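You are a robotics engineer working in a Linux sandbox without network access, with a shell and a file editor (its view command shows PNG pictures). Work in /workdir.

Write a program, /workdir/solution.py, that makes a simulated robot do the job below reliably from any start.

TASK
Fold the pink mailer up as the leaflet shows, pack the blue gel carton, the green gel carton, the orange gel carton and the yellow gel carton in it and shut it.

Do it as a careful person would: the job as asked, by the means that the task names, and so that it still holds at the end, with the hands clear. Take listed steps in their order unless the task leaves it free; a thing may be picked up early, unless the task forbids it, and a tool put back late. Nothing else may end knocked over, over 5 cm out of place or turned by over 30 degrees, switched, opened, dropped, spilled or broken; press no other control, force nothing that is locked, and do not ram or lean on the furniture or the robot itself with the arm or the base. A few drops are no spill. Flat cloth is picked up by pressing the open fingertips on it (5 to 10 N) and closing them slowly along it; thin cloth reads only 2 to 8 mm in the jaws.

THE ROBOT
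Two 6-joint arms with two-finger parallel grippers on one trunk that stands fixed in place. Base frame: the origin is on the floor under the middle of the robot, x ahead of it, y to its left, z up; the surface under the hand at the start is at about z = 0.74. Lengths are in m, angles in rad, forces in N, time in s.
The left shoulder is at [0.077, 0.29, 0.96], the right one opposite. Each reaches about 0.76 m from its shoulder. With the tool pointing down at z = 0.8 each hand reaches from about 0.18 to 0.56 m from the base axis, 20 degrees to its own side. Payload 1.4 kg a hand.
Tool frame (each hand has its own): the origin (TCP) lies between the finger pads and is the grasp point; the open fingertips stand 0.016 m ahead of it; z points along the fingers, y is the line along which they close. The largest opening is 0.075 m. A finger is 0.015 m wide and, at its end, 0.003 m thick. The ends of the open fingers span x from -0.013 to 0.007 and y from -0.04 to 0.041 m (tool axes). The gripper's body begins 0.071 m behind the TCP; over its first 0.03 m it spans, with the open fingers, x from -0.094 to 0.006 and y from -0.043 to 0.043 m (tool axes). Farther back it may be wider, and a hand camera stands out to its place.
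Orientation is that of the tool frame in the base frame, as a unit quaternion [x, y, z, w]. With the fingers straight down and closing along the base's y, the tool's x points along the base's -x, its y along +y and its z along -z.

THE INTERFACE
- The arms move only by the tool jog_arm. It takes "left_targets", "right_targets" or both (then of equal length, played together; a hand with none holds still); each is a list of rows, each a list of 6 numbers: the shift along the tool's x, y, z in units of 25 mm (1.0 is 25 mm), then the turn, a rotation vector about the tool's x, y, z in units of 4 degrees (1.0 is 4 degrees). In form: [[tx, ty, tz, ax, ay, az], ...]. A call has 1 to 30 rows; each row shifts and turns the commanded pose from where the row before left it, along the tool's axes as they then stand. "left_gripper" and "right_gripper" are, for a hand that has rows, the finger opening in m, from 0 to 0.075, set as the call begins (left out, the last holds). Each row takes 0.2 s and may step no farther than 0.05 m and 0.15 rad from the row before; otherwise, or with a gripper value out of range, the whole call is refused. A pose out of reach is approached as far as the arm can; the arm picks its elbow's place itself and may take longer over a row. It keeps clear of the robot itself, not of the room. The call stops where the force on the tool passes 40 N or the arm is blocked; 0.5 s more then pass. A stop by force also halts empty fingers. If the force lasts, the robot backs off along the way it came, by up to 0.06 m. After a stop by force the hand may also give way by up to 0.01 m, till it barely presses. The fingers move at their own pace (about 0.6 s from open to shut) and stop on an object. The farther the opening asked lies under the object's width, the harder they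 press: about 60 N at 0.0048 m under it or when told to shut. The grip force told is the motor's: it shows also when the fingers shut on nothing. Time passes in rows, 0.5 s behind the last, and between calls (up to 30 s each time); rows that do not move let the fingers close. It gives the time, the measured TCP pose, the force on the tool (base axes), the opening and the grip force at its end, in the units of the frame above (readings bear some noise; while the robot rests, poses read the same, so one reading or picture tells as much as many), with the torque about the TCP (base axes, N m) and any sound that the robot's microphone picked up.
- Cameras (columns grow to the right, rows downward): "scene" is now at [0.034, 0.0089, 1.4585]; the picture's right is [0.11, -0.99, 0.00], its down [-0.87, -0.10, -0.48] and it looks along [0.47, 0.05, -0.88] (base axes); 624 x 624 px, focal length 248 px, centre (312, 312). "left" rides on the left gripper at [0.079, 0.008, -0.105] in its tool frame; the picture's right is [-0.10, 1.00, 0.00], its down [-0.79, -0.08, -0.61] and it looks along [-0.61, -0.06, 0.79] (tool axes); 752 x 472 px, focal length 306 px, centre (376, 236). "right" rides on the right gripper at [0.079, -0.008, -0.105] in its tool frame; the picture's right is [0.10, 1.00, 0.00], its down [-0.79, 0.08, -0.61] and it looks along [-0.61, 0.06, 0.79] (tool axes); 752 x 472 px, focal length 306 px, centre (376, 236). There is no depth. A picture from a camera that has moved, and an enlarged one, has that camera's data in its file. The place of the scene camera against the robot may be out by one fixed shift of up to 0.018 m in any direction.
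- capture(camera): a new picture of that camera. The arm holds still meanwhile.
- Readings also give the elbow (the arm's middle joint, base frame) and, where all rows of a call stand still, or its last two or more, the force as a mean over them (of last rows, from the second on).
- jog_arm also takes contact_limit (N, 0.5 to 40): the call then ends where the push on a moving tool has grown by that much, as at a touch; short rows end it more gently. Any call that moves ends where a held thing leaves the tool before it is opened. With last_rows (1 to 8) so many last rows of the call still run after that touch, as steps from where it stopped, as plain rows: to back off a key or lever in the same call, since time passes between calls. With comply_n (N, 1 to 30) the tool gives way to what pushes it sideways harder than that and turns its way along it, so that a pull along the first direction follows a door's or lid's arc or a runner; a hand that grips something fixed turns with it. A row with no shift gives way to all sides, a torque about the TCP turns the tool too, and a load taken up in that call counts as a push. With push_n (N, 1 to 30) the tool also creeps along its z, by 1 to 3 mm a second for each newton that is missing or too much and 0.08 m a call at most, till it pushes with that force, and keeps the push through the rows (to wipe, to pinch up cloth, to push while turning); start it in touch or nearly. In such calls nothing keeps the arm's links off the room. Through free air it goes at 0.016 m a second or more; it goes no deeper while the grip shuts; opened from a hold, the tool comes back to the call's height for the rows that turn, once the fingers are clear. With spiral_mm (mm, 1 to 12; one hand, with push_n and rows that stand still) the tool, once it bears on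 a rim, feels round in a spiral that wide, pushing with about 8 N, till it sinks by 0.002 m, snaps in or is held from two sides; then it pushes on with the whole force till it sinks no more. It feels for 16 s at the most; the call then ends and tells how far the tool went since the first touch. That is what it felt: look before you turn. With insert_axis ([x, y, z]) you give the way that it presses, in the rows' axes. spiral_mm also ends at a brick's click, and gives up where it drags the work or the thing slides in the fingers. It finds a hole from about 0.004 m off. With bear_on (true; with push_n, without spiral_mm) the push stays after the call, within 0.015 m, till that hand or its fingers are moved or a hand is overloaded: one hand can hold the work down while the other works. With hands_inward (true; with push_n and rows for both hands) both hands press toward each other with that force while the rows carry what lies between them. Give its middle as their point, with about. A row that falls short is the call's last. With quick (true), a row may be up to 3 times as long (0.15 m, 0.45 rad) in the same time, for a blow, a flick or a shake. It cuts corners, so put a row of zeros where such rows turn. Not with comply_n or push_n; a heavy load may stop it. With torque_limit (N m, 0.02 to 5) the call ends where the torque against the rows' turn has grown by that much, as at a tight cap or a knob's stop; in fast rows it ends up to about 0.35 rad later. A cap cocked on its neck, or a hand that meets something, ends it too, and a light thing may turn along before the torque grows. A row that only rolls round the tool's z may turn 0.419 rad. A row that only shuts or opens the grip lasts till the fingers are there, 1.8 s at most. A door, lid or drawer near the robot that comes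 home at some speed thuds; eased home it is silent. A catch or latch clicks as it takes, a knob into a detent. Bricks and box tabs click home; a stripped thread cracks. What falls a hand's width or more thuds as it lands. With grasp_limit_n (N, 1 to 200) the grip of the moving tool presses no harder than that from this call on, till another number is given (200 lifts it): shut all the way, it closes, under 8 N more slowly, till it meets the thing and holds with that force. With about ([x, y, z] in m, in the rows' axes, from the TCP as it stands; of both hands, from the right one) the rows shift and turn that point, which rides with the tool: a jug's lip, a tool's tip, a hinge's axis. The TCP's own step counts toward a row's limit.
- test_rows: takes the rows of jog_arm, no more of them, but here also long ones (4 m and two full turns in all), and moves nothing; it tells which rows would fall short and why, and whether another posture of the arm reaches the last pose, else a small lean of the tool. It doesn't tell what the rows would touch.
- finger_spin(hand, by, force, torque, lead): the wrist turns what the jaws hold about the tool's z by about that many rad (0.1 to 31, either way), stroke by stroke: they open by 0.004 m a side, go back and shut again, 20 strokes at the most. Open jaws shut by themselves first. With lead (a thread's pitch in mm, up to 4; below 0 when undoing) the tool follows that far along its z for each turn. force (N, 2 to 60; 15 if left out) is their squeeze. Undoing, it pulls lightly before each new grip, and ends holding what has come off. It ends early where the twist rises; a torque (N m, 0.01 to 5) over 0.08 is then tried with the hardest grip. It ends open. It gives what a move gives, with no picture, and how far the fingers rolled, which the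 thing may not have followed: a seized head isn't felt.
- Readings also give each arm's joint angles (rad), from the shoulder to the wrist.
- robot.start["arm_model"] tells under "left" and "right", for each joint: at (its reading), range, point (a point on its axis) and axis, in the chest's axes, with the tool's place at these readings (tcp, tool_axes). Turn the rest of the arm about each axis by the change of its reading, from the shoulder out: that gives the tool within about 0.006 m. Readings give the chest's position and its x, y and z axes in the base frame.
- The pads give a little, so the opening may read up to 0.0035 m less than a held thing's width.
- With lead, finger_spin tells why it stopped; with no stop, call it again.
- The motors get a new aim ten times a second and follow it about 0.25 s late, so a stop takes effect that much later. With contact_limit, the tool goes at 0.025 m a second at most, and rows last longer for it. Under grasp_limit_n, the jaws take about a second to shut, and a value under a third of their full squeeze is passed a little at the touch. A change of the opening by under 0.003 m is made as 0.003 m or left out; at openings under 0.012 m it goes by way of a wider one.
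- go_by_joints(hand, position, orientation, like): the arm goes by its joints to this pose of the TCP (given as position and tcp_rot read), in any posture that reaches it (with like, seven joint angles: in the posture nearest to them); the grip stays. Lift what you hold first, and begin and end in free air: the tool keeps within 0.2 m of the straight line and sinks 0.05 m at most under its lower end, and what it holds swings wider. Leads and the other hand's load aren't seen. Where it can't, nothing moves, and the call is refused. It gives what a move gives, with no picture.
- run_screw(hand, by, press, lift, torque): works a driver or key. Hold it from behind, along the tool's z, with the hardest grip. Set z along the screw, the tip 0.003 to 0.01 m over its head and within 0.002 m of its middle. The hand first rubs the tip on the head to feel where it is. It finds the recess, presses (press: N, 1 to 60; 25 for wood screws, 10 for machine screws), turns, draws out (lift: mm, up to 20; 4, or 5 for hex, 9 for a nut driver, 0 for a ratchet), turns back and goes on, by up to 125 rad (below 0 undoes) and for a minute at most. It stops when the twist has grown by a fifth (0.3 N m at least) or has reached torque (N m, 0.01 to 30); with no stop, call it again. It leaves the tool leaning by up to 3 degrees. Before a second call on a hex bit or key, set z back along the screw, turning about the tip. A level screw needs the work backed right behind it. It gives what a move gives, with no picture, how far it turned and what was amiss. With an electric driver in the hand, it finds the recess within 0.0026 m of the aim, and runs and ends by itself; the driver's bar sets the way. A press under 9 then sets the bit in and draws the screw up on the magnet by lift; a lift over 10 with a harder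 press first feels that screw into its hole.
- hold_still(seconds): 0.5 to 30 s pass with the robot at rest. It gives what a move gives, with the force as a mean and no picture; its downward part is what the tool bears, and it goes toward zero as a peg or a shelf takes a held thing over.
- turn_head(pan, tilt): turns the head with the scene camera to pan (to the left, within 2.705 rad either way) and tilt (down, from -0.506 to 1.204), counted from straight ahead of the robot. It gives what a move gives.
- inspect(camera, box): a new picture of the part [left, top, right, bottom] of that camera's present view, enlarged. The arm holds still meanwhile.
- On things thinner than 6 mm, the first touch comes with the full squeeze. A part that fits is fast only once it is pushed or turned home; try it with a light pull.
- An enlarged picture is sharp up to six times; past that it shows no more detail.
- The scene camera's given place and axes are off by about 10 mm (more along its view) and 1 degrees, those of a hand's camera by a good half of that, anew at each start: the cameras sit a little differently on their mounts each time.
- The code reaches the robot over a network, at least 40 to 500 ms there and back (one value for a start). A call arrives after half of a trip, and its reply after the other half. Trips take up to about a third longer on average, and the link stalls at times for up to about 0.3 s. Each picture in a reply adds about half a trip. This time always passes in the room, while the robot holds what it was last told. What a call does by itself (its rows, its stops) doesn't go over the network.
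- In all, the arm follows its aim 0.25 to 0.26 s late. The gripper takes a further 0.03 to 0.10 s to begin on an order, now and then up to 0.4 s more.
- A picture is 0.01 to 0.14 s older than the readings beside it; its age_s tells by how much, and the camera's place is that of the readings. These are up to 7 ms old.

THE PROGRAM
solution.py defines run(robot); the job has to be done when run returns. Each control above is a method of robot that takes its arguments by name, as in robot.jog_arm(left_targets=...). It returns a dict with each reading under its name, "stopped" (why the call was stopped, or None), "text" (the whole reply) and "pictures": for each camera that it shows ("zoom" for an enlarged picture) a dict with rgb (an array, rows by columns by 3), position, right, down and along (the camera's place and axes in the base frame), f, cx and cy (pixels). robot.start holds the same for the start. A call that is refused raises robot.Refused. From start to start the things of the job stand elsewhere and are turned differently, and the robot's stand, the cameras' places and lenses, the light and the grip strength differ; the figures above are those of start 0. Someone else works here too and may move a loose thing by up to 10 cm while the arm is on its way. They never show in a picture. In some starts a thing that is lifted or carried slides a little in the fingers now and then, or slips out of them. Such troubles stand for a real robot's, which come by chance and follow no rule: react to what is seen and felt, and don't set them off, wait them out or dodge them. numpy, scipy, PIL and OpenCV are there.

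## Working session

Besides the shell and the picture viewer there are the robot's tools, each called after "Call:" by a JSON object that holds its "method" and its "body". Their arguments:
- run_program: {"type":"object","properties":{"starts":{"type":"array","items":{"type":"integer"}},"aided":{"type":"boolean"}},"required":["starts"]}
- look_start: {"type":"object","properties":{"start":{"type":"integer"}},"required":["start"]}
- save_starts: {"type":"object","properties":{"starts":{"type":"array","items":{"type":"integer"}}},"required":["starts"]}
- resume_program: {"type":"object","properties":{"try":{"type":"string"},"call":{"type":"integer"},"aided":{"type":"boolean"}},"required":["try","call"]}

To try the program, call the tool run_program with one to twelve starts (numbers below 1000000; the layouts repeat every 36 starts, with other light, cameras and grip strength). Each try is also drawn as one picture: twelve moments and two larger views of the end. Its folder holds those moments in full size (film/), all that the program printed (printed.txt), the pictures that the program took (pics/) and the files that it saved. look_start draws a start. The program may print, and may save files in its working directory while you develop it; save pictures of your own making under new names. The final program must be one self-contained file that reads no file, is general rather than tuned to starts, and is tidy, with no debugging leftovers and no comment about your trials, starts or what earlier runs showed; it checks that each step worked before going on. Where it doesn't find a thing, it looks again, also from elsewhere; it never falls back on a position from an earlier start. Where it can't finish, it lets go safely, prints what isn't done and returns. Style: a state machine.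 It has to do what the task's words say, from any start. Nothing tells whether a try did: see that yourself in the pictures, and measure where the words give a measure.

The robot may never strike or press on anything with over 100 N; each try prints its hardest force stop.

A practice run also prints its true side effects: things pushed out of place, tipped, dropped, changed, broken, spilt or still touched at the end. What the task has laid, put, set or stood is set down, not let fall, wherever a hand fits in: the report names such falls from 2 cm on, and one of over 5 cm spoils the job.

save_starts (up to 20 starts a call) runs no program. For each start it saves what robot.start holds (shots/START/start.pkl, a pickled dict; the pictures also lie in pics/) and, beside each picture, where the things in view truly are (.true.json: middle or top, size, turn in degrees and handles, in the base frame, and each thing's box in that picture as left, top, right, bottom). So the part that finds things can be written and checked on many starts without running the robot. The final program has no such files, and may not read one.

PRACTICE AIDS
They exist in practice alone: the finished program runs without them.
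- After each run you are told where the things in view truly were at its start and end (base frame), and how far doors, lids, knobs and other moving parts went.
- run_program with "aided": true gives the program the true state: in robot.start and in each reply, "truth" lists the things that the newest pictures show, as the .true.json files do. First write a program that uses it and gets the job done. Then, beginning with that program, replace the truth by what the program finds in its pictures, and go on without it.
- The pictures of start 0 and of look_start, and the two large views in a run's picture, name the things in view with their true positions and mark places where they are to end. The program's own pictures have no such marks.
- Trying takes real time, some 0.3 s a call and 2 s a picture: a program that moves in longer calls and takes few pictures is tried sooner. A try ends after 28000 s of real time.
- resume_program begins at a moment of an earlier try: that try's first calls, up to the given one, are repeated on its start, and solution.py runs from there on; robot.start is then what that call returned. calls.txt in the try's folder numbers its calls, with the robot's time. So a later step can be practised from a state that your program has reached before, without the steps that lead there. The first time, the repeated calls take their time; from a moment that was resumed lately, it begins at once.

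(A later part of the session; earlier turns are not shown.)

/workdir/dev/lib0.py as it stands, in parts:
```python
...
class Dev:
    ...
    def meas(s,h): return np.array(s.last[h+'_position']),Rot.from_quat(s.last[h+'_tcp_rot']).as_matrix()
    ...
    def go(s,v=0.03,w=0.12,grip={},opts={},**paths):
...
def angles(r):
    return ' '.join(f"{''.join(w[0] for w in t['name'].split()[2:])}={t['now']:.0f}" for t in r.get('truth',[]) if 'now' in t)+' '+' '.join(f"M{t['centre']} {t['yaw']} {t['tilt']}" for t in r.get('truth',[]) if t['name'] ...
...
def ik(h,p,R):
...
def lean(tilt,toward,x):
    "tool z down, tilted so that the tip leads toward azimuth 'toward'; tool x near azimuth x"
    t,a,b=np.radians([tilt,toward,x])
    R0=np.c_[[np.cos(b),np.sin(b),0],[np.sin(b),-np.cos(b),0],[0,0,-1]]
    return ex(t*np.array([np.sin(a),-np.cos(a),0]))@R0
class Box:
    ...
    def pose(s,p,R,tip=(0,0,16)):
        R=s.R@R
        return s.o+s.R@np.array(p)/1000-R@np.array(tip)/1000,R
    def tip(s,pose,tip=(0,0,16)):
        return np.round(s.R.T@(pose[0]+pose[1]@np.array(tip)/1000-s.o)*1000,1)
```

Call:
{"method": "run_program", "body": {"starts": [7], "aided": true}}

```text
start 7: the program ran to its end; ended at 36 s after 22 calls; force stops 0; side effects: box is still touched; picture: runs/006_start7/film.png
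truly, at the start (base frame, m): pink mailer middle [0.402, -0.069, 0.741], turned -71.0 degrees; blue gel carton middle [0.419, -0.454, 0.766], turned -90.0 degrees; pink mailer inside top [0.406, -0.068, 0.743], turned -71.0 degrees; green gel carton middle [0.489, -0.457, 0.766], turned -95.0 degrees; orange gel carton middle [0.559, -0.461, 0.766], turned -92.0 degrees; yellow gel carton middle [0.629, -0.465, 0.766], turned -96.0 degrees; pink mailer front wall middle [0.309, -0.1, 0.741], turned to 0.0 degrees (shut 90.0, open 0.0); pink mailer left front ear middle [0.267, 0.028, 0.741], turned to -0.0 degrees (shut 90.0, open 0.0); pink mailer left outer wall middle [0.357, 0.064, 0.741], turned to 0.0 degrees (shut 90.0, open 0.0); pink mailer left wall top middle [0.346, 0.097, 0.741], turned to 0.0 degrees (shut 90.0, open 0.0); pink mailer left inner wall middle [0.335, 0.129, 0.741], turned to 0.0 degrees (shut 90.0, open 0.0); pink mailer right front ear middle [0.353, -0.227, 0.741], turned to -0.0 degrees (shut 90.0, open 0.0); pink mailer back wall middle [0.495, -0.038, 0.741], turned to -0.0 degrees (shut 90.0, open 0.0); pink mailer left back ear middle [0.451, 0.09, 0.741], turned to 0.0 degrees (shut 90.0, open 0.0); pink mailer right outer wall middle [0.446, -0.202, 0.741], turned to 0.0 degrees (shut 90.0, open 0.0); pink mailer right wall top middle [0.458, -0.235, 0.741], turned to 0.0 degrees (shut 90.0, open 0.0)
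truly, at the end (base frame, m): pink mailer middle [0.406, -0.069, 0.741], turned -70.0 degrees; blue gel carton middle [0.419, -0.454, 0.766], turned -90.0 degrees; pink mailer inside top [0.41, -0.068, 0.743], turned -70.0 degrees; green gel carton middle [0.489, -0.457, 0.766], turned -95.0 degrees; orange gel carton middle [0.559, -0.461, 0.766], turned -92.0 degrees; yellow gel carton middle [0.629, -0.465, 0.766], turned -96.0 degrees; pink mailer left outer wall middle [0.358, 0.062, 0.742], turned to 0.0 degrees (shut 90.0, open 0.0); pink mailer left front ear middle [0.269, 0.024, 0.742], turned to 0.0 degrees (shut 90.0, open 0.0); pink mailer left wall top middle [0.346, 0.095, 0.742], turned to -0.0 degrees (shut 90.0, open 0.0); pink mailer front wall middle [0.314, -0.103, 0.741], turned to 0.0 degrees (shut 90.0, open 0.0); pink mailer right front ear middle [0.361, -0.229, 0.742], turned to 0.0 degrees (shut 90.0, open 0.0); pink mailer left back ear middle [0.451, 0.091, 0.742], turned to 0.0 degrees (shut 90.0, open 0.0); pink mailer left inner wall middle [0.334, 0.127, 0.742], turned to -0.0 degrees (shut 90.0, open 0.0); pink mailer back wall middle [0.498, -0.036, 0.741], turned to -0.0 degrees (shut 90.0, open 0.0); pink mailer right outer wall middle [0.454, -0.201, 0.742], turned to 0.0 degrees (shut 90.0, open 0.0); pink mailer right wall top middle [0.466, -0.234, 0.742], turned to -0.0 degrees (shut 90.0, open 0.0)
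truly, parts that move: pink mailer front wall turns from 90 (shut) to 0 (open) degrees: 0 at the start, 0 to 0 on the way, 0 at the end; pink mailer left front ear turns from 90 (shut) to 0 (open) degrees: -0 at the start, -0 to -0 on the way, 0 at the end; pink mailer left outer wall turns from 90 (shut) to 0 (open) degrees: 0 at the start, 0 to 0 on the way, 0 at the end; pink mailer left wall top turns from 90 (shut) to 0 (open) degrees: 0 at the start, 0 to 0 on the way, -0 at the end; pink mailer left inner wall turns from 90 (shut) to 0 (open) degrees: 0 at the start, 0 to 0 on the way, -0 at the end; pink mailer right front ear turns from 90 (shut) to 0 (open) degrees: -0 at the start, -0 to -0 on the way, 0 at the end; pink mailer back wall turns from 90 (shut) to 0 (open) degrees: -0 at the start, -0 to -0 on the way, -0 at the end; pink mailer left back ear turns from 90 (shut) to 0 (open) degrees: 0 at the start, 0 to 0 on the way, 0 at the end
1921  15.1   ] low=0 fw=0 lfe=0 rfe=0 lwt=-0 lbe=0 liw=-0 bw=-0 row=0 rwt=-0 M[0.402, -0.069, 0.741] -71.0 0 []
in tip [  51.7 -137.2   -0. ] cmd [  50. -135.   -4.] F [-0.7644 -3.7558  3.2   ] low=0 fw=0 rfe=0 lfe=0 lwt=-0 lbe=0 liw=-0 bw=-0 row=0 rwt=-0 M[0.402, -0.069, 0.741] -71.0 0 []
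in tip [  52.1 -136.3   -0.5] cmd [  50. -130.   -4.] F [ -0.2889 -10.0537  10.1   ] low=0 fw=0 rfe=0 lfe=0 lwt=-0 lbe=0 liw=-0 bw=-0 row=0 rwt=-0 M[0.402, -0.069, 0.741] -71.0 0 []
in tip [  52.5 -135.9   -0.4] cmd [  50. -125.   -4.] F [ -3.8961 -13.4652  13.9   ] low=0 fw=0 rfe=0 lfe=0 lwt=-0 lbe=0 liw=-0 bw=-0 row=-0 rwt=-0 M[0.402, -0.069, 0.741] -71.0 0 []
in tip [  52.4 -135.5   -0.7] cmd [  50. -120.   -4.] F [ -5.3937 -17.8145  20.    ] low=0 fw=0 rfe=0 lfe=0 lwt=-0 lbe=0 liw=-0 bw=-0 row=-0 rwt=-0 M[0.402, -0.069, 0.741] -71.0 0 []
arc0 tip [  55.4 -127.4    1.4] cmd [  50.  -119.5    0. ] F [-0.5583 -5.3074  0.6   ] low=0 fw=-0 rfe=0 lfe=0 lwt=-0 lbe=0 liw=-0 bw=-0 row=0 rwt=-0 M[0.406, -0.069, 0.741] -70.0 0 []
arc5 tip [  55.5 -127.2    1.8] cmd [  50.  -119.3    4.6] F [-1.1596 -2.139  -4.3   ] low=0 fw=-0 rfe=0 lfe=0 lwt=-0 lbe=0 liw=-0 bw=-0 row=0 rwt=-0 M[0.406, -0.069, 0.741] -70.0 0 []
arc10 tip [  52.8 -121.4    8.3] cmd [  50.  -118.7    9.2] F [-0.7038 -0.8153 -3.5   ] low=0 fw=0 rfe=0 lfe=0 lwt=-0 lbe=0 liw=-0 bw=-0 row=0 rwt=-0 M[0.406, -0.069, 0.741] -70.0 0 []
arc15 tip [  52.8 -120.9   13.3] cmd [  50.  -117.7   13.7] F [-1.0231 -1.1284 -5.3   ] low=0 fw=0 rfe=0 lfe=0 lwt=-0 lbe=0 liw=-0 bw=-0 row=0 rwt=-0 M[0.406, -0.069, 0.741] -70.0 0 []
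arc20 tip [  52.4 -119.4   17.2] cmd [  50.  -116.3   18.1] F [-0.7131 -1.7639 -4.7   ] low=0 fw=0 rfe=0 lfe=0 lwt=-0 lbe=0 liw=-0 bw=-0 row=0 rwt=-0 M[0.406, -0.069, 0.741] -70.0 0 []
arc30 tip [  52.8 -115.8   25.4] cmd [  50.  -112.4   26.5] F [-1.2804 -1.5686 -5.9   ] low=0 fw=0 rfe=0 lfe=0 lwt=-0 lbe=0 liw=-0 bw=-0 row=0 rwt=-0 M[0.406, -0.069, 0.741] -70.0 0 []
arc40 tip [  53.1 -109.9   32.6] cmd [  50.  -107.1   34.1] F [-1.1859 -1.6011 -3.3   ] low=0 fw=0 rfe=0 lfe=0 lwt=-0 lbe=0 liw=-0 bw=-0 row=0 rwt=-0 M[0.406, -0.069, 0.741] -70.0 0 []
arc50 tip [  53.  -104.1   38.9] cmd [  50.  -100.6   40.6] F [-0.8326 -4.2611 -1.    ] low=0 fw=0 lfe=0 rfe=0 lwt=-0 lbe=0 liw=-0 bw=-0 row=0 rwt=-0 M[0.406, -0.069, 0.741] -70.0 0 []
away tip [  48.9 -147.2   51.5] cmd [  50. -150.   50.] F [-0.4121  3.1032 -2.2   ] low=0 lfe=0 lwt=-0 fw=0 rfe=0 lbe=0 liw=-0 bw=-0 row=0 rwt=-0 M[0.406, -0.069, 0.741] -70.0 0 []
```

```bash
cd /workdir; head -4 runs/006_start7/printed.txt | cut -c1-150; cat > dev/mont.py <<'E'
import sys,glob
from PIL import Image,ImageDraw
run=sorted(glob.glob(f'/workdir/runs/{sys.argv[1]}*'))[-1]
pat=sys.argv[2] if len(sys.argv)>2 else 'zoom'
w=int(sys.argv[3]) if len(sys.argv)>3 else 500
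fs=[f for f in sorted(glob.glob(run+'/pics/*.png')) if any(p in f.split('/')[-1] for p in pat.split(',')) and '000_' not in f]
if len(sys.argv)>4: fs=eval('fs['+sys.argv[4]+']')
n=max(1,min(len(fs),1600//w)); ims=[Image.open(f) for f in fs]
h=max(int(i.height*w/i.width) for i in ims)
W=Image.new('RGB',(w*n,h*((len(fs)+n-1)//n)))
for i,(f,im) in enumerate(zip(fs,ims)):
    im=im.resize((w,int(im.height*w/im.width)),Image.LANCZOS); ImageDraw.Draw(im).text((3,3),f.split('/')[-1][:-4],fill=(0,0,255)); W.paste(im,(w*(i%n),h*(i//n)))
W.save('/workdir/pics/a.png')
E
python3 dev/mont.py 006 zoom 624 :2
```

```text
[-67.3 -18.7   5.6] [-0.8, 1.5, 9.9]
down tip [  47.3 -148.    -0.5] cmd [  50. -150.   -6.] F [-1.8169 -4.6625 14.2   ] low=0 fw=0 lfe=0 rfe=0 lwt=-0 lbe=0 liw=-0 bw=-0 row=0 rwt=0 M[0.4
in tip [  48.3 -147.1   -0.5] cmd [  50. -140.   -4.] F [ -3.9349 -14.1921  15.1   ] low=0 fw=0 lfe=0 rfe=0 lwt=-0 lbe=0 liw=-0 bw=-0 row=0 rwt=-0 M[0
in tip [  51.7 -137.2   -0. ] cmd [  50. -135.   -4.] F [-0.7644 -3.7558  3.2   ] low=0 fw=0 rfe=0 lfe=0 lwt=-0 lbe=0 liw=-0 bw=-0 row=0 rwt=-0 M[0.40
```

View /workdir/pics/a.png

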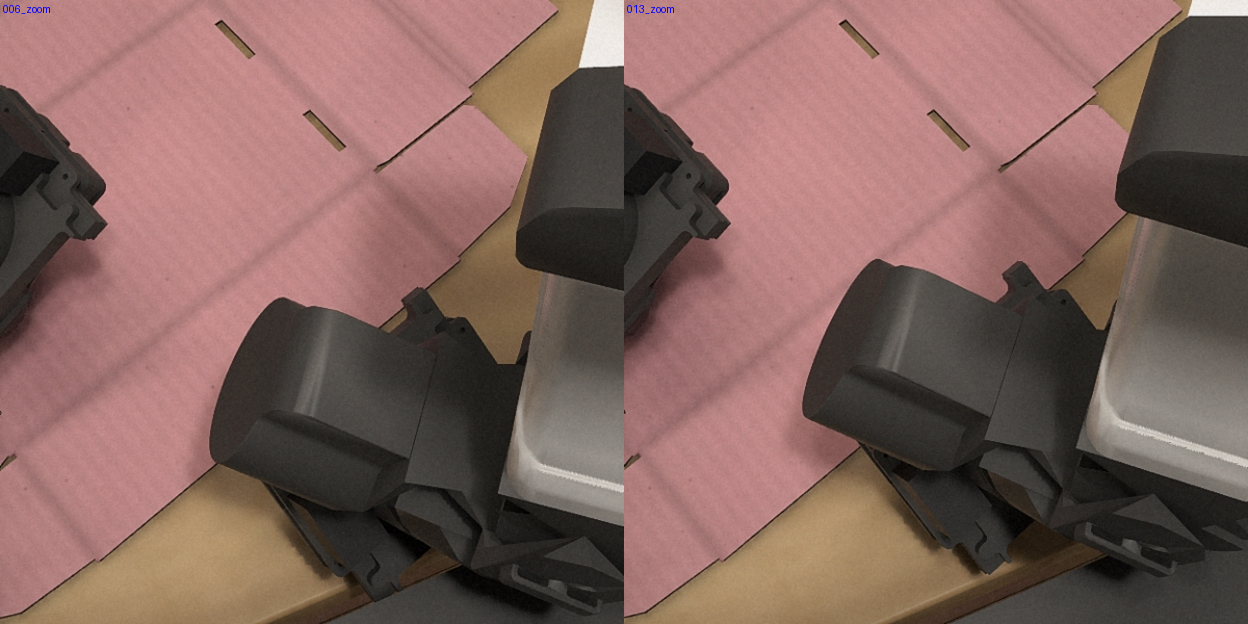

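```bash
cd /workdir; cat > solution.py <<'E'
import sys,os,pickle; sys.path.insert(0,'/workdir/dev')
from lib0 import *
def run(robot):
    d=Dev(robot); b=Box(robot.start['truth'])
    RH=lean(30,-20,-110); RP=lean(6,90,0)
    print(RP)
    T=(0,37.5,16) if RP[1,1]<0 else (0,-37.5,16)
    def rep(tag):
        print(tag,'tip',b.tip(d.meas('right'),T),'cmd',b.tip(d.cmd['right'],T),'F',np.round(b.R.T@d.last['right_wrist_force'],1),[a for a in angles(d.last).split() if a.startswith('fw')],angles(d.last).split('M')[-1],[l for l in d.last['text'].split('\n') if 'reach' in l or 'short' in l])
    print(ik('left',*b.pose([-20,30,0],RH)),ik('right',*b.pose([30,-140,0],RP,T)))
    d.go(left=b.pose([-20,35,100],RH),right=b.pose([30,-140,120],RP,T),grip={'left':0,'right':0.075})
    d.go(left=b.pose([-20,35,-20],RH),v=0.01); print(b.tip(d.meas('left')),d.last['left_wrist_force'])
    d.go(right=b.pose([30,-140,10],RP,T),v=0.01); rep('down')
    for z in (4,0,-2):
        d.go(right=b.pose([30,-140,z],RP,T),v=0.01); rep('down')
    robot.capture(camera='right')
    for v in (-135,-130,-127,-124,-121):
        d.go(right=b.pose([30,v,1],RP,T),v=0.005); rep('in')
    robot.capture(camera='right')
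    for a in (3,6,9,12,15,20,30,40,50):
        r=54;a_=np.radians(a)
        d.go(right=b.pose([30,-66.5-r*np.cos(a_),r*np.sin(a_)+1],RP,T),v=0.005); rep(f'arc{a}')
        if a in(12,30,50): robot.capture(camera='right')
    d.go(right=b.pose([30,-140,50],RP,T),v=0.005); rep('away')
    robot.capture(camera='right')
E
```

```text
(no output)
```

Call:
{"method": "run_program", "body": {"starts": [7], "aided": true}}

```text
start 7: the program ran to its end; ended at 39 s after 27 calls; force stops 0; side effects: box is still touched; picture: runs/007_start7/film.png
truly, at the start (base frame, m): pink mailer middle [0.402, -0.069, 0.741], turned -71.0 degrees; blue gel carton middle [0.419, -0.454, 0.766], turned -90.0 degrees; pink mailer inside top [0.406, -0.068, 0.743], turned -71.0 degrees; green gel carton middle [0.489, -0.457, 0.766], turned -95.0 degrees; orange gel carton middle [0.559, -0.461, 0.766], turned -92.0 degrees; yellow gel carton middle [0.629, -0.465, 0.766], turned -96.0 degrees; pink mailer front wall middle [0.309, -0.1, 0.741], turned to 0.0 degrees (shut 90.0, open 0.0); pink mailer left front ear middle [0.267, 0.028, 0.741], turned to -0.0 degrees (shut 90.0, open 0.0); pink mailer left outer wall middle [0.357, 0.064, 0.741], turned to 0.0 degrees (shut 90.0, open 0.0); pink mailer left wall top middle [0.346, 0.097, 0.741], turned to 0.0 degrees (shut 90.0, open 0.0); pink mailer left inner wall middle [0.335, 0.129, 0.741], turned to 0.0 degrees (shut 90.0, open 0.0); pink mailer right front ear middle [0.353, -0.227, 0.741], turned to -0.0 degrees (shut 90.0, open 0.0); pink mailer back wall middle [0.495, -0.038, 0.741], turned to -0.0 degrees (shut 90.0, open 0.0); pink mailer left back ear middle [0.451, 0.09, 0.741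], turned to 0.0 degrees (shut 90.0, open 0.0); pink mailer right outer wall middle [0.446, -0.202, 0.741], turned to 0.0 degrees (shut 90.0, open 0.0); pink mailer right wall top middle [0.458, -0.235, 0.741], turned to 0.0 degrees (shut 90.0, open 0.0)
truly, at the end (base frame, m): pink mailer middle [0.402, -0.071, 0.741], turned -71.0 degrees; blue gel carton middle [0.419, -0.454, 0.766], turned -90.0 degrees; pink mailer inside top [0.406, -0.069, 0.743], turned -71.0 degrees; green gel carton middle [0.489, -0.457, 0.766], turned -95.0 degrees; orange gel carton middle [0.559, -0.461, 0.766], turned -92.0 degrees; yellow gel carton middle [0.629, -0.465, 0.766], turned -96.0 degrees; pink mailer back wall middle [0.495, -0.039, 0.741], turned to 0.0 degrees (shut 90.0, open 0.0); pink mailer front wall middle [0.31, -0.102, 0.742], turned to -0.0 degrees (shut 90.0, open 0.0); pink mailer left outer wall middle [0.358, 0.062, 0.741], turned to 0.0 degrees (shut 90.0, open 0.0); pink mailer left back ear middle [0.451, 0.088, 0.742], turned to 0.0 degrees (shut 90.0, open 0.0); pink mailer right front ear middle [0.354, -0.229, 0.742], turned to -0.0 degrees (shut 90.0, open 0.0); pink mailer left wall top middle [0.347, 0.095, 0.741], turned to -0.0 degrees (shut 90.0, open 0.0); pink mailer lid middle [0.587, -0.008, 0.741], turned to -0.0 degrees (shut 90.0, open 0.0); pink mailer right outer wall middle [0.447, -0.203, 0.741], turned to 0.0 degrees (shut 90.0, open 0.0); pink mailer left front ear middle [0.268, 0.026, 0.742], turned to 0.0 degrees (shut 90.0, open 0.0); pink mailer right back ear middle [0.537, -0.167, 0.742], turned to 0.0 degrees (shut 90.0, open 0.0)
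truly, parts that move: pink mailer front wall turns from 90 (shut) to 0 (open) degrees: 0 at the start, 0 to 0 on the way, -0 at the end; pink mailer left front ear turns from 90 (shut) to 0 (open) degrees: -0 at the start, -0 to -0 on the way, 0 at the end; pink mailer left outer wall turns from 90 (shut) to 0 (open) degrees: 0 at the start, 0 to 0 on the way, 0 at the end; pink mailer left wall top turns from 90 (shut) to 0 (open) degrees: 0 at the start, 0 to 0 on the way, -0 at the end; pink mailer left inner wall turns from 90 (shut) to 0 (open) degrees: 0 at the start, 0 to 0 on the way, 0 at the end; pink mailer right front ear turns from 90 (shut) to 0 (open) degrees: -0 at the start, -0 to -0 on the way, -0 at the end; pink mailer back wall turns from 90 (shut) to 0 (open) degrees: -0 at the start, -0 to -0 on the way, 0 at the end; pink mailer left back ear turns from 90 (shut) to 0 (open) degrees: 0 at the start, 0 to 0 on the way, 0 at the end
[[ 1.      0.      0.    ]
 [-0.     -0.9945  0.1045]
 [ 0.     -0.1045 -0.9945]]
[-0.5478  1.0108  1.348   0.4986 -0.4459 -0.5952] [ 0.744   0.4632  2.2462  0.3362 -0.0419 -1.1605]
[-15.8  36.5   1. ] [-2.1, 2.1, 6.7]
down tip [  27.4 -138.1   13.8] cmd [  30. -140.   10.] F [-0.   0.9  2.7] ['fw=0'] [0.402, -0.07, 0.741] -71.0 0 []
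down tip [  27.6 -138.3    7.6] cmd [  30. -140.    4.] F [-0.3  0.2  2.9] ['fw=0'] [0.402, -0.07, 0.741] -71.0 0 []
down tip [  27.5 -138.     3.9] cmd [  30. -140.   -0.] F [0.5 0.2 1.1] ['fw=0'] [0.402, -0.07, 0.741] -71.0 0 []
down tip [  27.3 -138.     1.1] cmd [  30. -140.   -2.] F [-0.4  2.3  2.3] ['fw=0'] [0.402, -0.07, 0.741] -71.0 0 []
in tip [  28.9 -138.1    1.6] cmd [  30. -135.    1.] F [-0.1 -3.3  1. ] ['fw=0'] [0.402, -0.07, 0.741] -71.0 0 []
in tip [  27.9 -130.4    2.1] cmd [  30. -130.    1.] F [ 0.6 -3.6  0.9] ['fw=0'] [0.402, -0.07, 0.741] -71.0 0 []
in tip [  27.9 -128.     2.4] cmd [  30. -127.    1.] F [ 0.3 -4.   1.4] ['fw=0'] [0.402, -0.07, 0.741] -71.0 0 []
in tip [  28.2 -125.4    1.8] cmd [  30. -124.    1.] F [ 0.5 -4.  -0.4] ['fw=-0'] [0.402, -0.07, 0.741] -71.0 0 []
in tip [  28.  -121.4    1.6] cmd [  30. -121.    1.] F [ 1.3 -4.6  1.1] ['fw=-0'] [0.402, -0.07, 0.741] -71.0 0 []
arc3 tip [  28.9 -122.5    3. ] cmd [  30.  -120.4    3.8] F [ 0.7 -6.5  0.5] ['fw=-0'] [0.402, -0.07, 0.741] -71.0 0 []
arc6 tip [  29.4 -123.5    3.9] cmd [  30.  -120.2    6.6] F [-0.2 -2.6 -0.8] ['fw=-0'] [0.402, -0.07, 0.741] -71.0 0 []
arc9 tip [  29.6 -124.3    5. ] cmd [  30.  -119.8    9.4] F [ 0.7 -0.8 -3.1] ['fw=-0'] [0.402, -0.07, 0.741] -71.0 0 []
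arc12 tip [  30.  -124.3    6.1] cmd [  30.  -119.3   12.2] F [-0.3 -0.1 -3.4] ['fw=-0'] [0.402, -0.07, 0.741] -71.0 0 []
arc15 tip [  30.  -123.9    9.1] cmd [  30.  -118.7   15. ] F [-0.4 -0.7 -2.4] ['fw=-0'] [0.402, -0.07, 0.741] -71.0 0 []
arc20 tip [  30.  -122.    13.1] cmd [  30.  -117.2   19.5] F [-0.8 -1.2 -3.5] ['fw=-0'] [0.402, -0.07, 0.741] -71.0 0 []
arc30 tip [  30.3 -118.1   22. ] cmd [  30.  -113.3   28. ] F [-0.4 -0.7 -3.2] ['fw=-0'] [0.402, -0.07, 0.741] -71.0 0 []
arc40 tip [  30.2 -112.    29. ] cmd [  30.  -107.9   35.7] F [-0.4 -0.4 -2.8] ['fw=-0'] [0.402, -0.07, 0.741] -71.0 0 []
arc50 tip [  30.8 -105.8   36.2] cmd [  30.  -101.2   42.4] F [-0.  -1.4 -3.4] ['fw=-0'] [0.402, -0.07, 0.741] -71.0 0 []
away tip [  31.9 -139.4   48.3] cmd [  30. -140.   50.] F [-0.9  5.4 -1.2] ['fw=-0'] [0.402, -0.071, 0.741] -71.0 0 []
```

```bash
cd /workdir; cat runs/007*/printed.txt | head -14; python3 dev/mont.py 007 right 530
```

```text
[[ 1.      0.      0.    ]
 [-0.     -0.9945  0.1045]
 [ 0.     -0.1045 -0.9945]]
[-0.5478  1.0108  1.348   0.4986 -0.4459 -0.5952] [ 0.744   0.4632  2.2462  0.3362 -0.0419 -1.1605]
[-15.8  36.5   1. ] [-2.1, 2.1, 6.7]
down tip [  27.4 -138.1   13.8] cmd [  30. -140.   10.] F [-0.   0.9  2.7] ['fw=0'] [0.402, -0.07, 0.741] -71.0 0 []
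down tip [  27.6 -138.3    7.6] cmd [  30. -140.    4.] F [-0.3  0.2  2.9] ['fw=0'] [0.402, -0.07, 0.741] -71.0 0 []
down tip [  27.5 -138.     3.9] cmd [  30. -140.   -0.] F [0.5 0.2 1.1] ['fw=0'] [0.402, -0.07, 0.741] -71.0 0 []
down tip [  27.3 -138.     1.1] cmd [  30. -140.   -2.] F [-0.4  2.3  2.3] ['fw=0'] [0.402, -0.07, 0.741] -71.0 0 []
in tip [  28.9 -138.1    1.6] cmd [  30. -135.    1.] F [-0.1 -3.3  1. ] ['fw=0'] [0.402, -0.07, 0.741] -71.0 0 []
in tip [  27.9 -130.4    2.1] cmd [  30. -130.    1.] F [ 0.6 -3.6  0.9] ['fw=0'] [0.402, -0.07, 0.741] -71.0 0 []
in tip [  27.9 -128.     2.4] cmd [  30. -127.    1.] F [ 0.3 -4.   1.4] ['fw=0'] [0.402, -0.07, 0.741] -71.0 0 []
in tip [  28.2 -125.4    1.8] cmd [  30. -124.    1.] F [ 0.5 -4.  -0.4] ['fw=-0'] [0.402, -0.07, 0.741] -71.0 0 []
in tip [  28.  -121.4    1.6] cmd [  30. -121.    1.] F [ 1.3 -4.6  1.1] ['fw=-0'] [0.402, -0.07, 0.741] -71.0 0 []
```

View /workdir/pics/a.png

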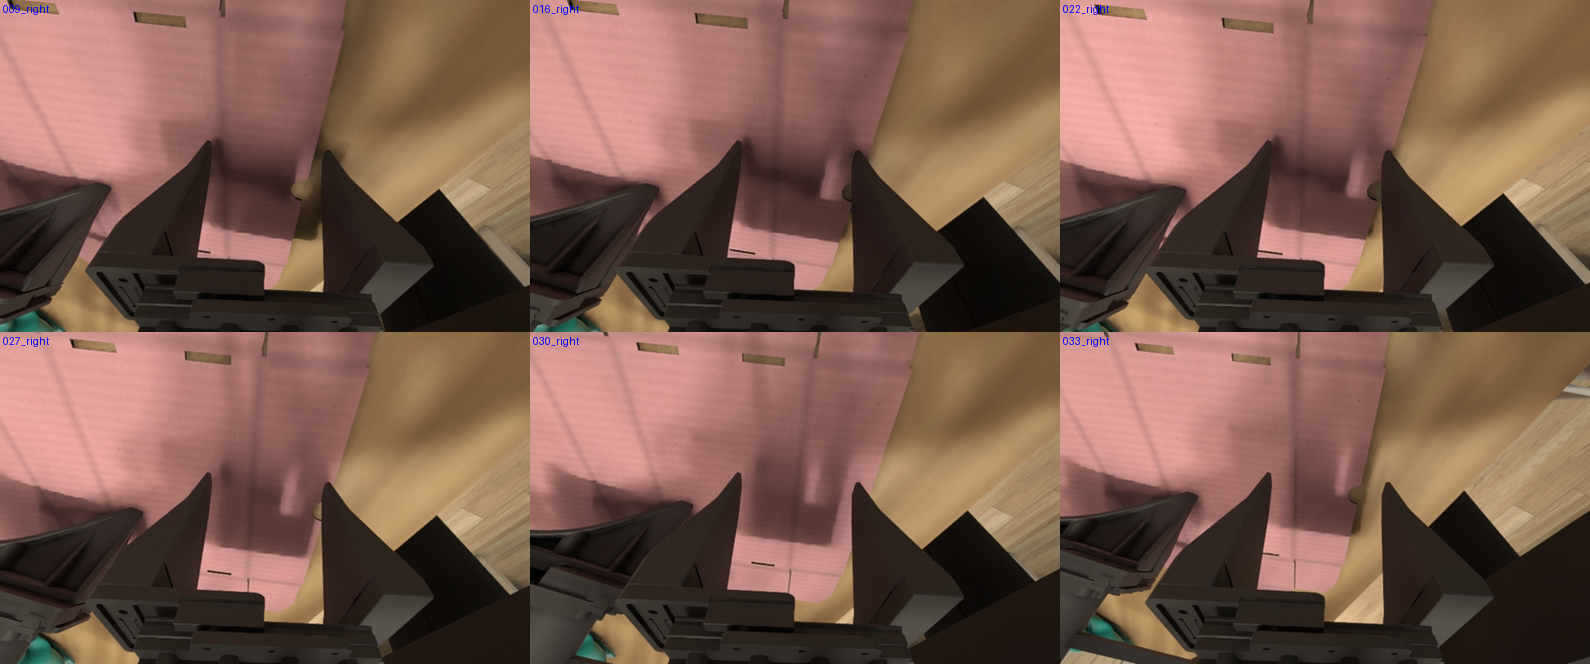

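```bash
cd /workdir; python3 - <<'E'
s=open('solution.py').read()
s=s.replace("for v in (-135,-130,-127,-124,-121):","for v in (-130,-124,-120,-116,-112):").replace("b.pose([30,v,1]","b.pose([30,v,-1]").replace("r=54","r=46").replace("(3,6,9,12,15,20,30,40,50)","(3,6,10,15,20,30,40,50,60)").replace("(12,30,50)","(15,30,60)")
s=s.replace("""d.go(right=b.pose([30,-140,50],RP,T),v=0.005); rep('away')""","""d.go(right=b.pose([30,-140,45],RP,T),v=0.005); rep('away')""")
s=s.replace("print(tag,'tip'","0 and None;print(tag,'tip'")
open('solution.py','w').write(s)
E
```

```text
(no output)
```

Call:
{"method": "run_program", "body": {"starts": [7], "aided": true}}

```text
start 7: the program ran to its end; ended at 40 s after 27 calls; force stops 0; side effects: box is still touched; picture: runs/008_start7/film.png
truly, at the start (base frame, m): pink mailer middle [0.402, -0.069, 0.741], turned -71.0 degrees; blue gel carton middle [0.419, -0.454, 0.766], turned -90.0 degrees; pink mailer inside top [0.406, -0.068, 0.743], turned -71.0 degrees; green gel carton middle [0.489, -0.457, 0.766], turned -95.0 degrees; orange gel carton middle [0.559, -0.461, 0.766], turned -92.0 degrees; yellow gel carton middle [0.629, -0.465, 0.766], turned -96.0 degrees; pink mailer front wall middle [0.309, -0.1, 0.741], turned to 0.0 degrees (shut 90.0, open 0.0); pink mailer left front ear middle [0.267, 0.028, 0.741], turned to -0.0 degrees (shut 90.0, open 0.0); pink mailer left outer wall middle [0.357, 0.064, 0.741], turned to 0.0 degrees (shut 90.0, open 0.0); pink mailer left wall top middle [0.346, 0.097, 0.741], turned to 0.0 degrees (shut 90.0, open 0.0); pink mailer left inner wall middle [0.335, 0.129, 0.741], turned to 0.0 degrees (shut 90.0, open 0.0); pink mailer right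 front ear middle [0.353, -0.227, 0.741], turned to -0.0 degrees (shut 90.0, open 0.0); pink mailer back wall middle [0.495, -0.038, 0.741], turned to -0.0 degrees (shut 90.0, open 0.0); pink mailer left back ear middle [0.451, 0.09, 0.741], turned to 0.0 degrees (shut 90.0, open 0.0); pink mailer right outer wall middle [0.446, -0.202, 0.741], turned to 0.0 degrees (shut 90.0, open 0.0); pink mailer right wall top middle [0.458, -0.235, 0.741], turned to 0.0 degrees (shut 90.0, open 0.0)
truly, at the end (base frame, m): pink mailer middle [0.406, -0.071, 0.741], turned -71.0 degrees; blue gel carton middle [0.419, -0.454, 0.766], turned -90.0 degrees; pink mailer inside top [0.409, -0.07, 0.743], turned -71.0 degrees; green gel carton middle [0.489, -0.457, 0.766], turned -95.0 degrees; orange gel carton middle [0.559, -0.461, 0.766], turned -92.0 degrees; yellow gel carton middle [0.629, -0.465, 0.766], turned -96.0 degrees; pink mailer back wall middle [0.498, -0.039, 0.741], turned to 0.0 degrees (shut 90.0, open 0.0); pink mailer front wall middle [0.313, -0.104, 0.742], turned to 0.8 degrees (shut 90.0, open 0.0); pink mailer left outer wall middle [0.359, 0.061, 0.742], turned to 0.0 degrees (shut 90.0, open 0.0); pink mailer right front ear middle [0.359, -0.231, 0.742], turned to 0.0 degrees (shut 90.0, open 0.0); pink mailer left back ear middle [0.452, 0.088, 0.742], turned to 0.0 degrees (shut 90.0, open 0.0); pink mailer left wall top middle [0.348, 0.094, 0.742], turned to -0.0 degrees (shut 90.0, open 0.0); pink mailer lid middle [0.589, -0.007, 0.741], turned to 0.0 degrees (shut 90.0, open 0.0); pink mailer right outer wall middle [0.452, -0.203, 0.742], turned to 0.0 degrees (shut 90.0, open 0.0); pink mailer left front ear middle [0.27, 0.024, 0.742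], turned to 0.0 degrees (shut 90.0, open 0.0); pink mailer right back ear middle [0.542, -0.167, 0.742], turned to 0.0 degrees (shut 90.0, open 0.0)
truly, parts that move: pink mailer front wall turns from 90 (shut) to 0 (open) degrees: 0 at the start, 0 to 0.8 on the way, 0.8 at the end; pink mailer left front ear turns from 90 (shut) to 0 (open) degrees: -0 at the start, -0 to -0 on the way, 0 at the end; pink mailer left outer wall turns from 90 (shut) to 0 (open) degrees: 0 at the start, 0 to 0 on the way, 0 at the end; pink mailer left wall top turns from 90 (shut) to 0 (open) degrees: 0 at the start, 0 to 0 on the way, -0 at the end; pink mailer left inner wall turns from 90 (shut) to 0 (open) degrees: 0 at the start, 0 to 0 on the way, 0 at the end; pink mailer right front ear turns from 90 (shut) to 0 (open) degrees: -0 at the start, -0 to -0 on the way, 0 at the end; pink mailer back wall turns from 90 (shut) to 0 (open) degrees: -0 at the start, -0 to -0 on the way, 0 at the end; pink mailer left back ear turns from 90 (shut) to 0 (open) degrees: 0 at the start, 0 to 0 on the way, 0 at the end
[[ 1.      0.      0.    ]
 [-0.     -0.9945  0.1045]
 [ 0.     -0.1045 -0.9945]]
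[-0.5478  1.0108  1.348   0.4986 -0.4459 -0.5952] [ 0.744   0.4632  2.2462  0.3362 -0.0419 -1.1605]
[-15.5  37.1   1. ] [-3.4, 3.0, 6.6]
down tip [  28.1 -137.6   13.8] cmd [  30. -140.   10.] F [ 0.7 -0.5  2.9] ['fw=0'] [0.402, -0.071, 0.741] -71.0 0 []
down tip [  28.  -138.2    7.3] cmd [  30. -140.    4.] F [1.1 0.1 1.8] ['fw=0'] [0.402, -0.071, 0.741] -71.0 0 []
down tip [  28.  -137.4    3.5] cmd [  30. -140.   -0.] F [-0.1 -0.3  1.7] ['fw=0'] [0.402, -0.071, 0.741] -71.0 0 []
down tip [  28.1 -137.7    1.4] cmd [  30. -140.   -2.] F [ 0.7 -0.4  2.5] ['fw=0'] [0.402, -0.071, 0.741] -71.0 0 []
in tip [  27.9 -131.5    0.4] cmd [  30. -130.   -1.] F [ 0.8 -2.6  1.6] ['fw=0'] [0.402, -0.071, 0.741] -71.0 0 []
in tip [  29.7 -130.8   -0.6] cmd [  30. -124.   -1.] F [ 0.4 -4.   1.4] ['fw=-0'] [0.402, -0.071, 0.741] -71.0 0 []
in tip [  31.1 -129.8   -0.6] cmd [  30. -120.   -1.] F [ 1.3 -5.7  1.2] ['fw=-0'] [0.403, -0.071, 0.741] -71.0 0 []
in tip [  32.2 -128.6   -0.7] cmd [  30. -116.   -1.] F [ 1.2 -5.4  0.5] ['fw=0'] [0.405, -0.071, 0.741] -71.0 0 []
in tip [  32.7 -127.5   -1. ] cmd [  30. -112.   -1.] F [ 0.6 -5.1  0.5] ['fw=-0'] [0.405, -0.071, 0.741] -71.0 0 []
arc3 tip [  32.8 -127.5    0. ] cmd [  30.  -112.4    3.4] F [ 0.1 -1.6 -1.6] ['fw=0'] [0.405, -0.071, 0.742] -71.0 0 []
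arc6 tip [  32.8 -127.2    0.9] cmd [  30.  -112.2    5.8] F [-0.1 -3.  -1.3] ['fw=1'] [0.406, -0.071, 0.741] -71.0 0 []
arc10 tip [  33.8 -127.     2.7] cmd [  30.  -111.8    9. ] F [-0.7 -0.6 -4.1] ['fw=1'] [0.406, -0.071, 0.741] -71.0 0 []
arc15 tip [  30.4 -118.1    8. ] cmd [  30.  -110.9   12.9] F [-0.9  0.3 -2.3] ['fw=1'] [0.406, -0.071, 0.741] -71.0 0 []
arc20 tip [  29.7 -116.5   10.3] cmd [  30.  -109.7   16.7] F [-0.5 -0.3 -2. ] ['fw=1'] [0.406, -0.071, 0.741] -71.0 0 []
arc30 tip [  29.4 -110.9   18.1] cmd [  30.  -106.3   24. ] F [-0.8 -0.2 -3.2] ['fw=1'] [0.406, -0.071, 0.741] -71.0 0 []
arc40 tip [  30.2 -106.3   23.8] cmd [  30.  -101.7   30.6] F [-0.4 -0.7 -2.7] ['fw=1'] [0.406, -0.071, 0.741] -71.0 0 []
arc50 tip [  30.1 -100.5   29.9] cmd [ 30.  -96.1  36.2] F [-1.  -1.1 -2. ] ['fw=1'] [0.406, -0.071, 0.741] -71.0 0 []
arc60 tip [ 29.7 -93.1  36.6] cmd [ 30.  -89.5  40.8] F [-0.2 -1.7 -1.1] ['fw=1'] [0.406, -0.071, 0.741] -71.0 0 []
away tip [  31.7 -140.1   43.5] cmd [  30. -140.   45.] F [-1.   3.7 -0.9] ['fw=1'] [0.406, -0.071, 0.741] -71.0 0 []
```

```bash
cd /workdir; python3 dev/mont.py 008 right 530
```

```text
(no output)
```

View /workdir/pics/a.png

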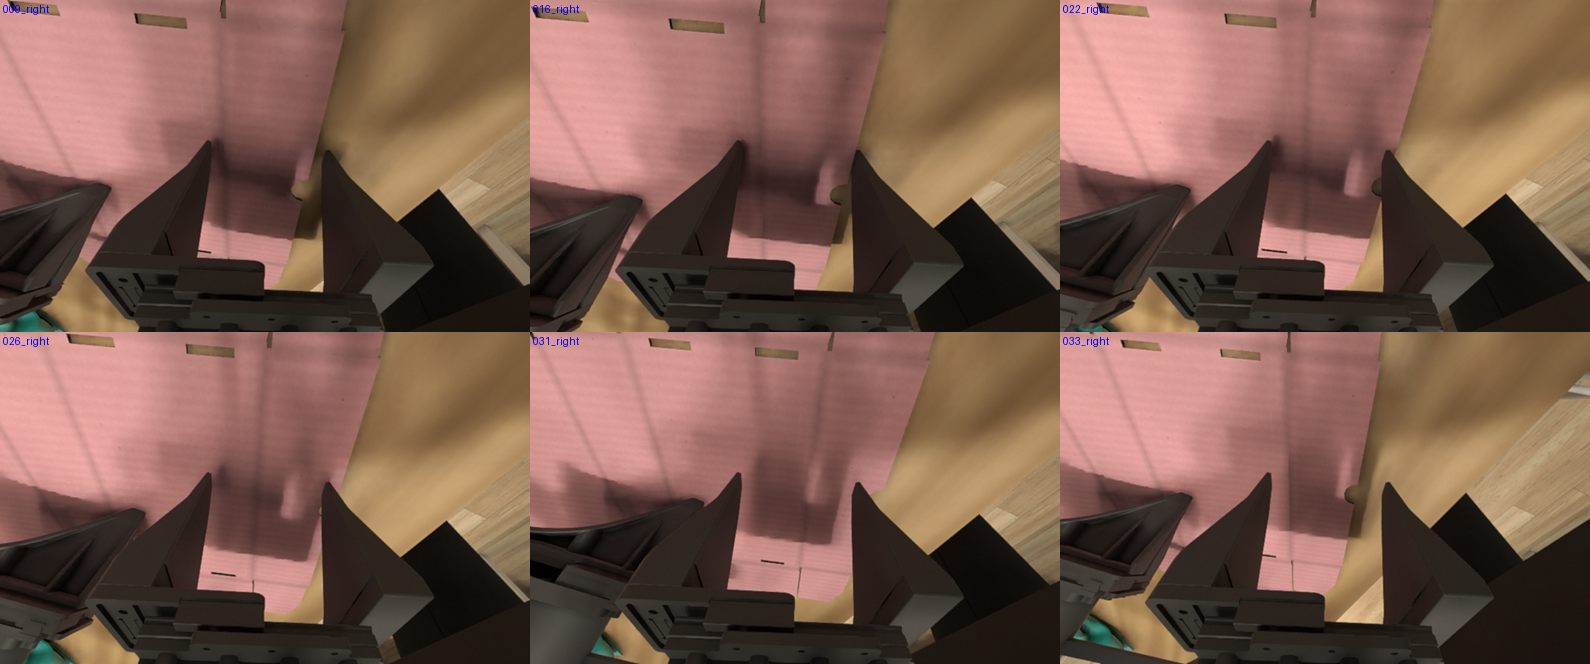

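```bash
cd /workdir; cat >> dev/lib0.py <<'E'
def ang(r,key):
    for t in r.get('truth',[]):
        if 'now' in t and ''.join(w[0] for w in t['name'].split()[2:])==key: return t['now']
def notes(r): return [l for l in r['text'].split('\n') if 'reach' in l or 'short' in l or 'heard' in l or 'sound' in l or 'click' in l or 'clear' in l]
E
cat > solution.py <<'E'
import sys,os,pickle; sys.path.insert(0,'/workdir/dev')
from lib0 import *
def run(robot):
    d=Dev(robot); b=Box(robot.start['truth'])
    RH=lean(30,-20,-110); RP=lean(6,90,0)
    T=(0,37.5,16)
    def rep(tag):
        print(tag,b.tip(d.meas('right'),T),'F',np.round(b.R.T@d.last['right_wrist_force'],1),ang(d.last,'fw'),angles(d.last).split('M')[-1][:14],*notes(d.last))
    d.go(left=b.pose([-20,35,100],RH),right=b.pose([30,-140,120],RP,T),grip={'left':0,'right':0.075})
    d.go(left=b.pose([-20,35,-20],RH),v=0.01)
    d.go(left=b.pose([-20,25,-45],RH),v=0.01); print(b.tip(d.meas('left')),d.last['left_wrist_force'])
    for tilt,push in ((6,-100),(18,-100),(18,-100),(30,-100)):
        RP=lean(tilt,90,0)
        d.go(right=[b.pose([30,-142,20],RP,T),b.pose([30,-142,-2],RP,T)],v=0.01)
        d.go(right=b.pose([30,push,-2],RP,T),v=0.005); rep(f'in {tilt}')
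        for z in (4,8,12,20):
            d.go(right=b.pose([30,push,z],RP,T),v=0.005); rep(f' z{z}')
        robot.capture(camera='right')
        if ang(d.last,'fw')>8: break
    for a in (30,45,60):
        r=45;a_=np.radians(a)
        d.go(right=b.pose([30,-66.5-r*np.cos(a_),r*np.sin(a_)+1],RP,T),v=0.005); rep(f'arc{a}')
    d.go(right=b.pose([30,-140,45],RP,T),v=0.005); rep('away')
    robot.capture(camera='right')
E
```

```text
(no output)
```

Call:
{"method": "run_program", "body": {"starts": [7], "aided": true}}

```text
start 7: the program ran to its end; ended at 64 s after 36 calls; force stops 0; side effects: box is still touched; picture: runs/009_start7/film.png
truly, at the start (base frame, m): pink mailer middle [0.402, -0.069, 0.741], turned -71.0 degrees; blue gel carton middle [0.419, -0.454, 0.766], turned -90.0 degrees; pink mailer inside top [0.406, -0.068, 0.743], turned -71.0 degrees; green gel carton middle [0.489, -0.457, 0.766], turned -95.0 degrees; orange gel carton middle [0.559, -0.461, 0.766], turned -92.0 degrees; yellow gel carton middle [0.629, -0.465, 0.766], turned -96.0 degrees; pink mailer front wall middle [0.309, -0.1, 0.741], turned to 0.0 degrees (shut 90.0, open 0.0); pink mailer left front ear middle [0.267, 0.028, 0.741], turned to -0.0 degrees (shut 90.0, open 0.0); pink mailer left outer wall middle [0.357, 0.064, 0.741], turned to 0.0 degrees (shut 90.0, open 0.0); pink mailer left wall top middle [0.346, 0.097, 0.741], turned to 0.0 degrees (shut 90.0, open 0.0); pink mailer left inner wall middle [0.335, 0.129, 0.741], turned to 0.0 degrees (shut 90.0, open 0.0); pink mailer right front ear middle [0.353, -0.227, 0.741], turned to -0.0 degrees (shut 90.0, open 0.0); pink mailer back wall middle [0.495, -0.038, 0.741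], turned to -0.0 degrees (shut 90.0, open 0.0); pink mailer left back ear middle [0.451, 0.09, 0.741], turned to 0.0 degrees (shut 90.0, open 0.0); pink mailer right outer wall middle [0.446, -0.202, 0.741], turned to 0.0 degrees (shut 90.0, open 0.0); pink mailer right wall top middle [0.458, -0.235, 0.741], turned to 0.0 degrees (shut 90.0, open 0.0)
truly, at the end (base frame, m): pink mailer middle [0.413, -0.085, 0.741], turned -70.0 degrees; blue gel carton middle [0.419, -0.454, 0.766], turned -90.0 degrees; pink mailer inside top [0.417, -0.084, 0.743], turned -70.0 degrees; green gel carton middle [0.489, -0.457, 0.766], turned -95.0 degrees; orange gel carton middle [0.559, -0.461, 0.766], turned -92.0 degrees; yellow gel carton middle [0.629, -0.465, 0.766], turned -96.0 degrees; pink mailer back wall middle [0.505, -0.051, 0.742], turned to 0.0 degrees (shut 90.0, open 0.0); pink mailer front wall middle [0.321, -0.119, 0.742], turned to 0.5 degrees (shut 90.0, open 0.0); pink mailer left back ear middle [0.457, 0.075, 0.742], turned to 0.0 degrees (shut 90.0, open 0.0); pink mailer left outer wall middle [0.364, 0.046, 0.742], turned to 0.0 degrees (shut 90.0, open 0.0); pink mailer right front ear middle [0.369, -0.245, 0.742], turned to 0.0 degrees (shut 90.0, open 0.0); pink mailer left wall top middle [0.352, 0.079, 0.742], turned to -0.0 degrees (shut 90.0, open 0.0); pink mailer lid middle [0.595, -0.018, 0.742], turned to -0.0 degrees (shut 90.0, open 0.0); pink mailer left front ear middle [0.276, 0.007, 0.742], turned to 0.0 degrees (shut 90.0, open 0.0); pink mailer right back ear middle [0.551, -0.178, 0.742], turned to 0.0 degrees (shut 90.0, open 0.0); pink mailer right outer wall middle [0.462, -0.217, 0.741], turned to 0.0 degrees (shut 90.0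, open 0.0)
truly, parts that move: pink mailer front wall turns from 90 (shut) to 0 (open) degrees: 0 at the start, 0 to 2.4 on the way, 0.5 at the end; pink mailer left front ear turns from 90 (shut) to 0 (open) degrees: -0 at the start, -0 to -0 on the way, 0 at the end; pink mailer left outer wall turns from 90 (shut) to 0 (open) degrees: 0 at the start, 0 to 0 on the way, 0 at the end; pink mailer left wall top turns from 90 (shut) to 0 (open) degrees: 0 at the start, 0 to 0 on the way, -0 at the end; pink mailer left inner wall turns from 90 (shut) to 0 (open) degrees: 0 at the start, 0 to 0 on the way, 0 at the end; pink mailer right front ear turns from 90 (shut) to 0 (open) degrees: -0 at the start, -0 to -0 on the way, 0 at the end; pink mailer back wall turns from 90 (shut) to 0 (open) degrees: -0 at the start, -0 to -0 on the way, 0 at the end; pink mailer left back ear turns from 90 (shut) to 0 (open) degrees: 0 at the start, 0 to 0 on the way, 0 at the end
[-3.5 36.2 -0.8] [-0.1, 5.3, 13.4]
in 6 [  34.3 -127.6   -0.8] F [ 0.4 -8.   4.3] 0.8 [0.409, -0.083
 z4 [  34.4 -127.1    0.2] F [ 0.2 -6.1  0. ] 1.1 [0.409, -0.083
 z8 [  35.2 -126.5    0.9] F [-0.4 -3.3 -3.2] 1.2 [0.41, -0.084,
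 z12 [  35.4 -126.5    2.5] F [-0.1 -1.6 -4.4] 2.4 [0.41, -0.084,
 z20 [  29.2 -110.3   15.3] F [-0.1 -0.2 -0.5] 1.2 [0.41, -0.084,
in 18 [  31.7 -138.4   -0.9] F [ -1.1 -10.5   9.2] 1.2 [0.41, -0.084,
 z4 [  31.3 -125.6    0.6] F [ 0.6 -6.6  3.2] 1.0 [0.411, -0.084
 z8 [  31.5 -125.3    1.1] F [-0.1 -4.8 -1.8] 0.9 [0.411, -0.084
 z12 [  31.7 -125.2    1.6] F [-0.4 -2.3 -4.3] 1.0 [0.411, -0.084
 z20 [  29.9 -113.1   14.1] F [-0.9 -0.3 -1.8] 1.3 [0.412, -0.084
in 18 [  32.2 -136.9   -0.7] F [-0.8 -8.9  8.5] 1.3 [0.412, -0.084
 z4 [  31.1 -124.4    1.1] F [-1.5 -4.9  2.1] 1.2 [0.413, -0.085
 z8 [  31.1 -124.2    1.4] F [ 0.3 -4.2 -0.7] 1.2 [0.413, -0.085
 z12 [  31.8 -124.     1.9] F [-0.6 -2.9 -3.3] 1.2 [0.413, -0.085
 z20 [  28.3 -111.    13.9] F [-0.9 -0.4 -1.4] 1.2 [0.413, -0.085
in 30 [  32.  -139.3   -0.2] F [ -4.2 -18.6  23.6] 1.2 [0.413, -0.085
 z4 [  31.8 -139.4    0.1] F [ -4.7 -14.2  18.1] 1.2 [0.413, -0.085
 z8 [  31.9 -118.9    5.2] F [ 2.  -5.3  3.4] 0.5 [0.413, -0.085
 z12 [  28.2 -107.2    9.6] F [ 0.6 -1.6 -1.3] 0.5 [0.413, -0.085
 z20 [  29.5 -108.3   15. ] F [-1.1 -0.2 -2.9] 0.5 [0.413, -0.085
arc30 [  28.6 -106.3   21.1] F [-1.6  2.5 -2.5] 0.5 [0.413, -0.085
arc45 [  30.2 -105.9   28.2] F [ 0.2 -0.5 -2.9] 0.5 [0.413, -0.085
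arc60 [ 30.4 -95.4  35.7] F [-0.4 -1.8 -2.2] 0.5 [0.413, -0.085
away [  27.6 -140.    43.8] F [-2.8  4.5 -3.2] 0.5 [0.413, -0.085
```

```bash
cd /workdir; cat > solution.py <<'E'
import sys,os,pickle; sys.path.insert(0,'/workdir/dev')
from lib0 import *
def run(robot):
    d=Dev(robot); b=Box(robot.start['truth'])
    RH=lean(15,-20,-110); RP=lean(12,180,-90)
    T=(0,37.5,16) if RP[0,1]>0 else (0,-37.5,16)
    def rep(tag):
        print(tag,b.tip(d.meas('right'),T),'F',np.round(b.R.T@d.last['right_wrist_force'],1),[ang(d.last,k) for k in('row','rwt','riw')],angles(d.last).split('M')[-1][:14],*notes(d.last))
    d.go(left=b.pose([-20,0,100],RH),right=b.pose([255,0,120],RP,T),grip={'left':0,'right':0.075})
    d.go(left=b.pose([-20,0,-5],RH),v=0.01)
    d.go(left=b.pose([-30,0,-30],RH),v=0.01); print(b.tip(d.meas('left')),d.last['left_wrist_force'])
    d.go(right=[b.pose([255,0,20],RP,T),b.pose([255,0,-4],RP,T)],v=0.01); rep('down')
    robot.capture(camera='right')
    d.go(right=b.pose([210,0,-4],RP,T),v=0.005); rep(f'in')
    for z in (4,8,12,16,20,30,40):
        d.go(right=b.pose([210,0,z],RP,T),v=0.005); rep(f' z{z}')
    robot.capture(camera='right')
    for u,z in ((200,60),(185,80),(165,95)):
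        d.go(right=b.pose([u,0,z],RP,T),v=0.005); rep(f' {u} z{z}')
    robot.capture(camera='right')
    d.go(right=b.pose([260,0,95],RP,T),v=0.005); rep('away')
    robot.capture(camera='right')
    d.last=robot.hold_still(seconds=5); rep('later')
E
```

```text
(no output)
```

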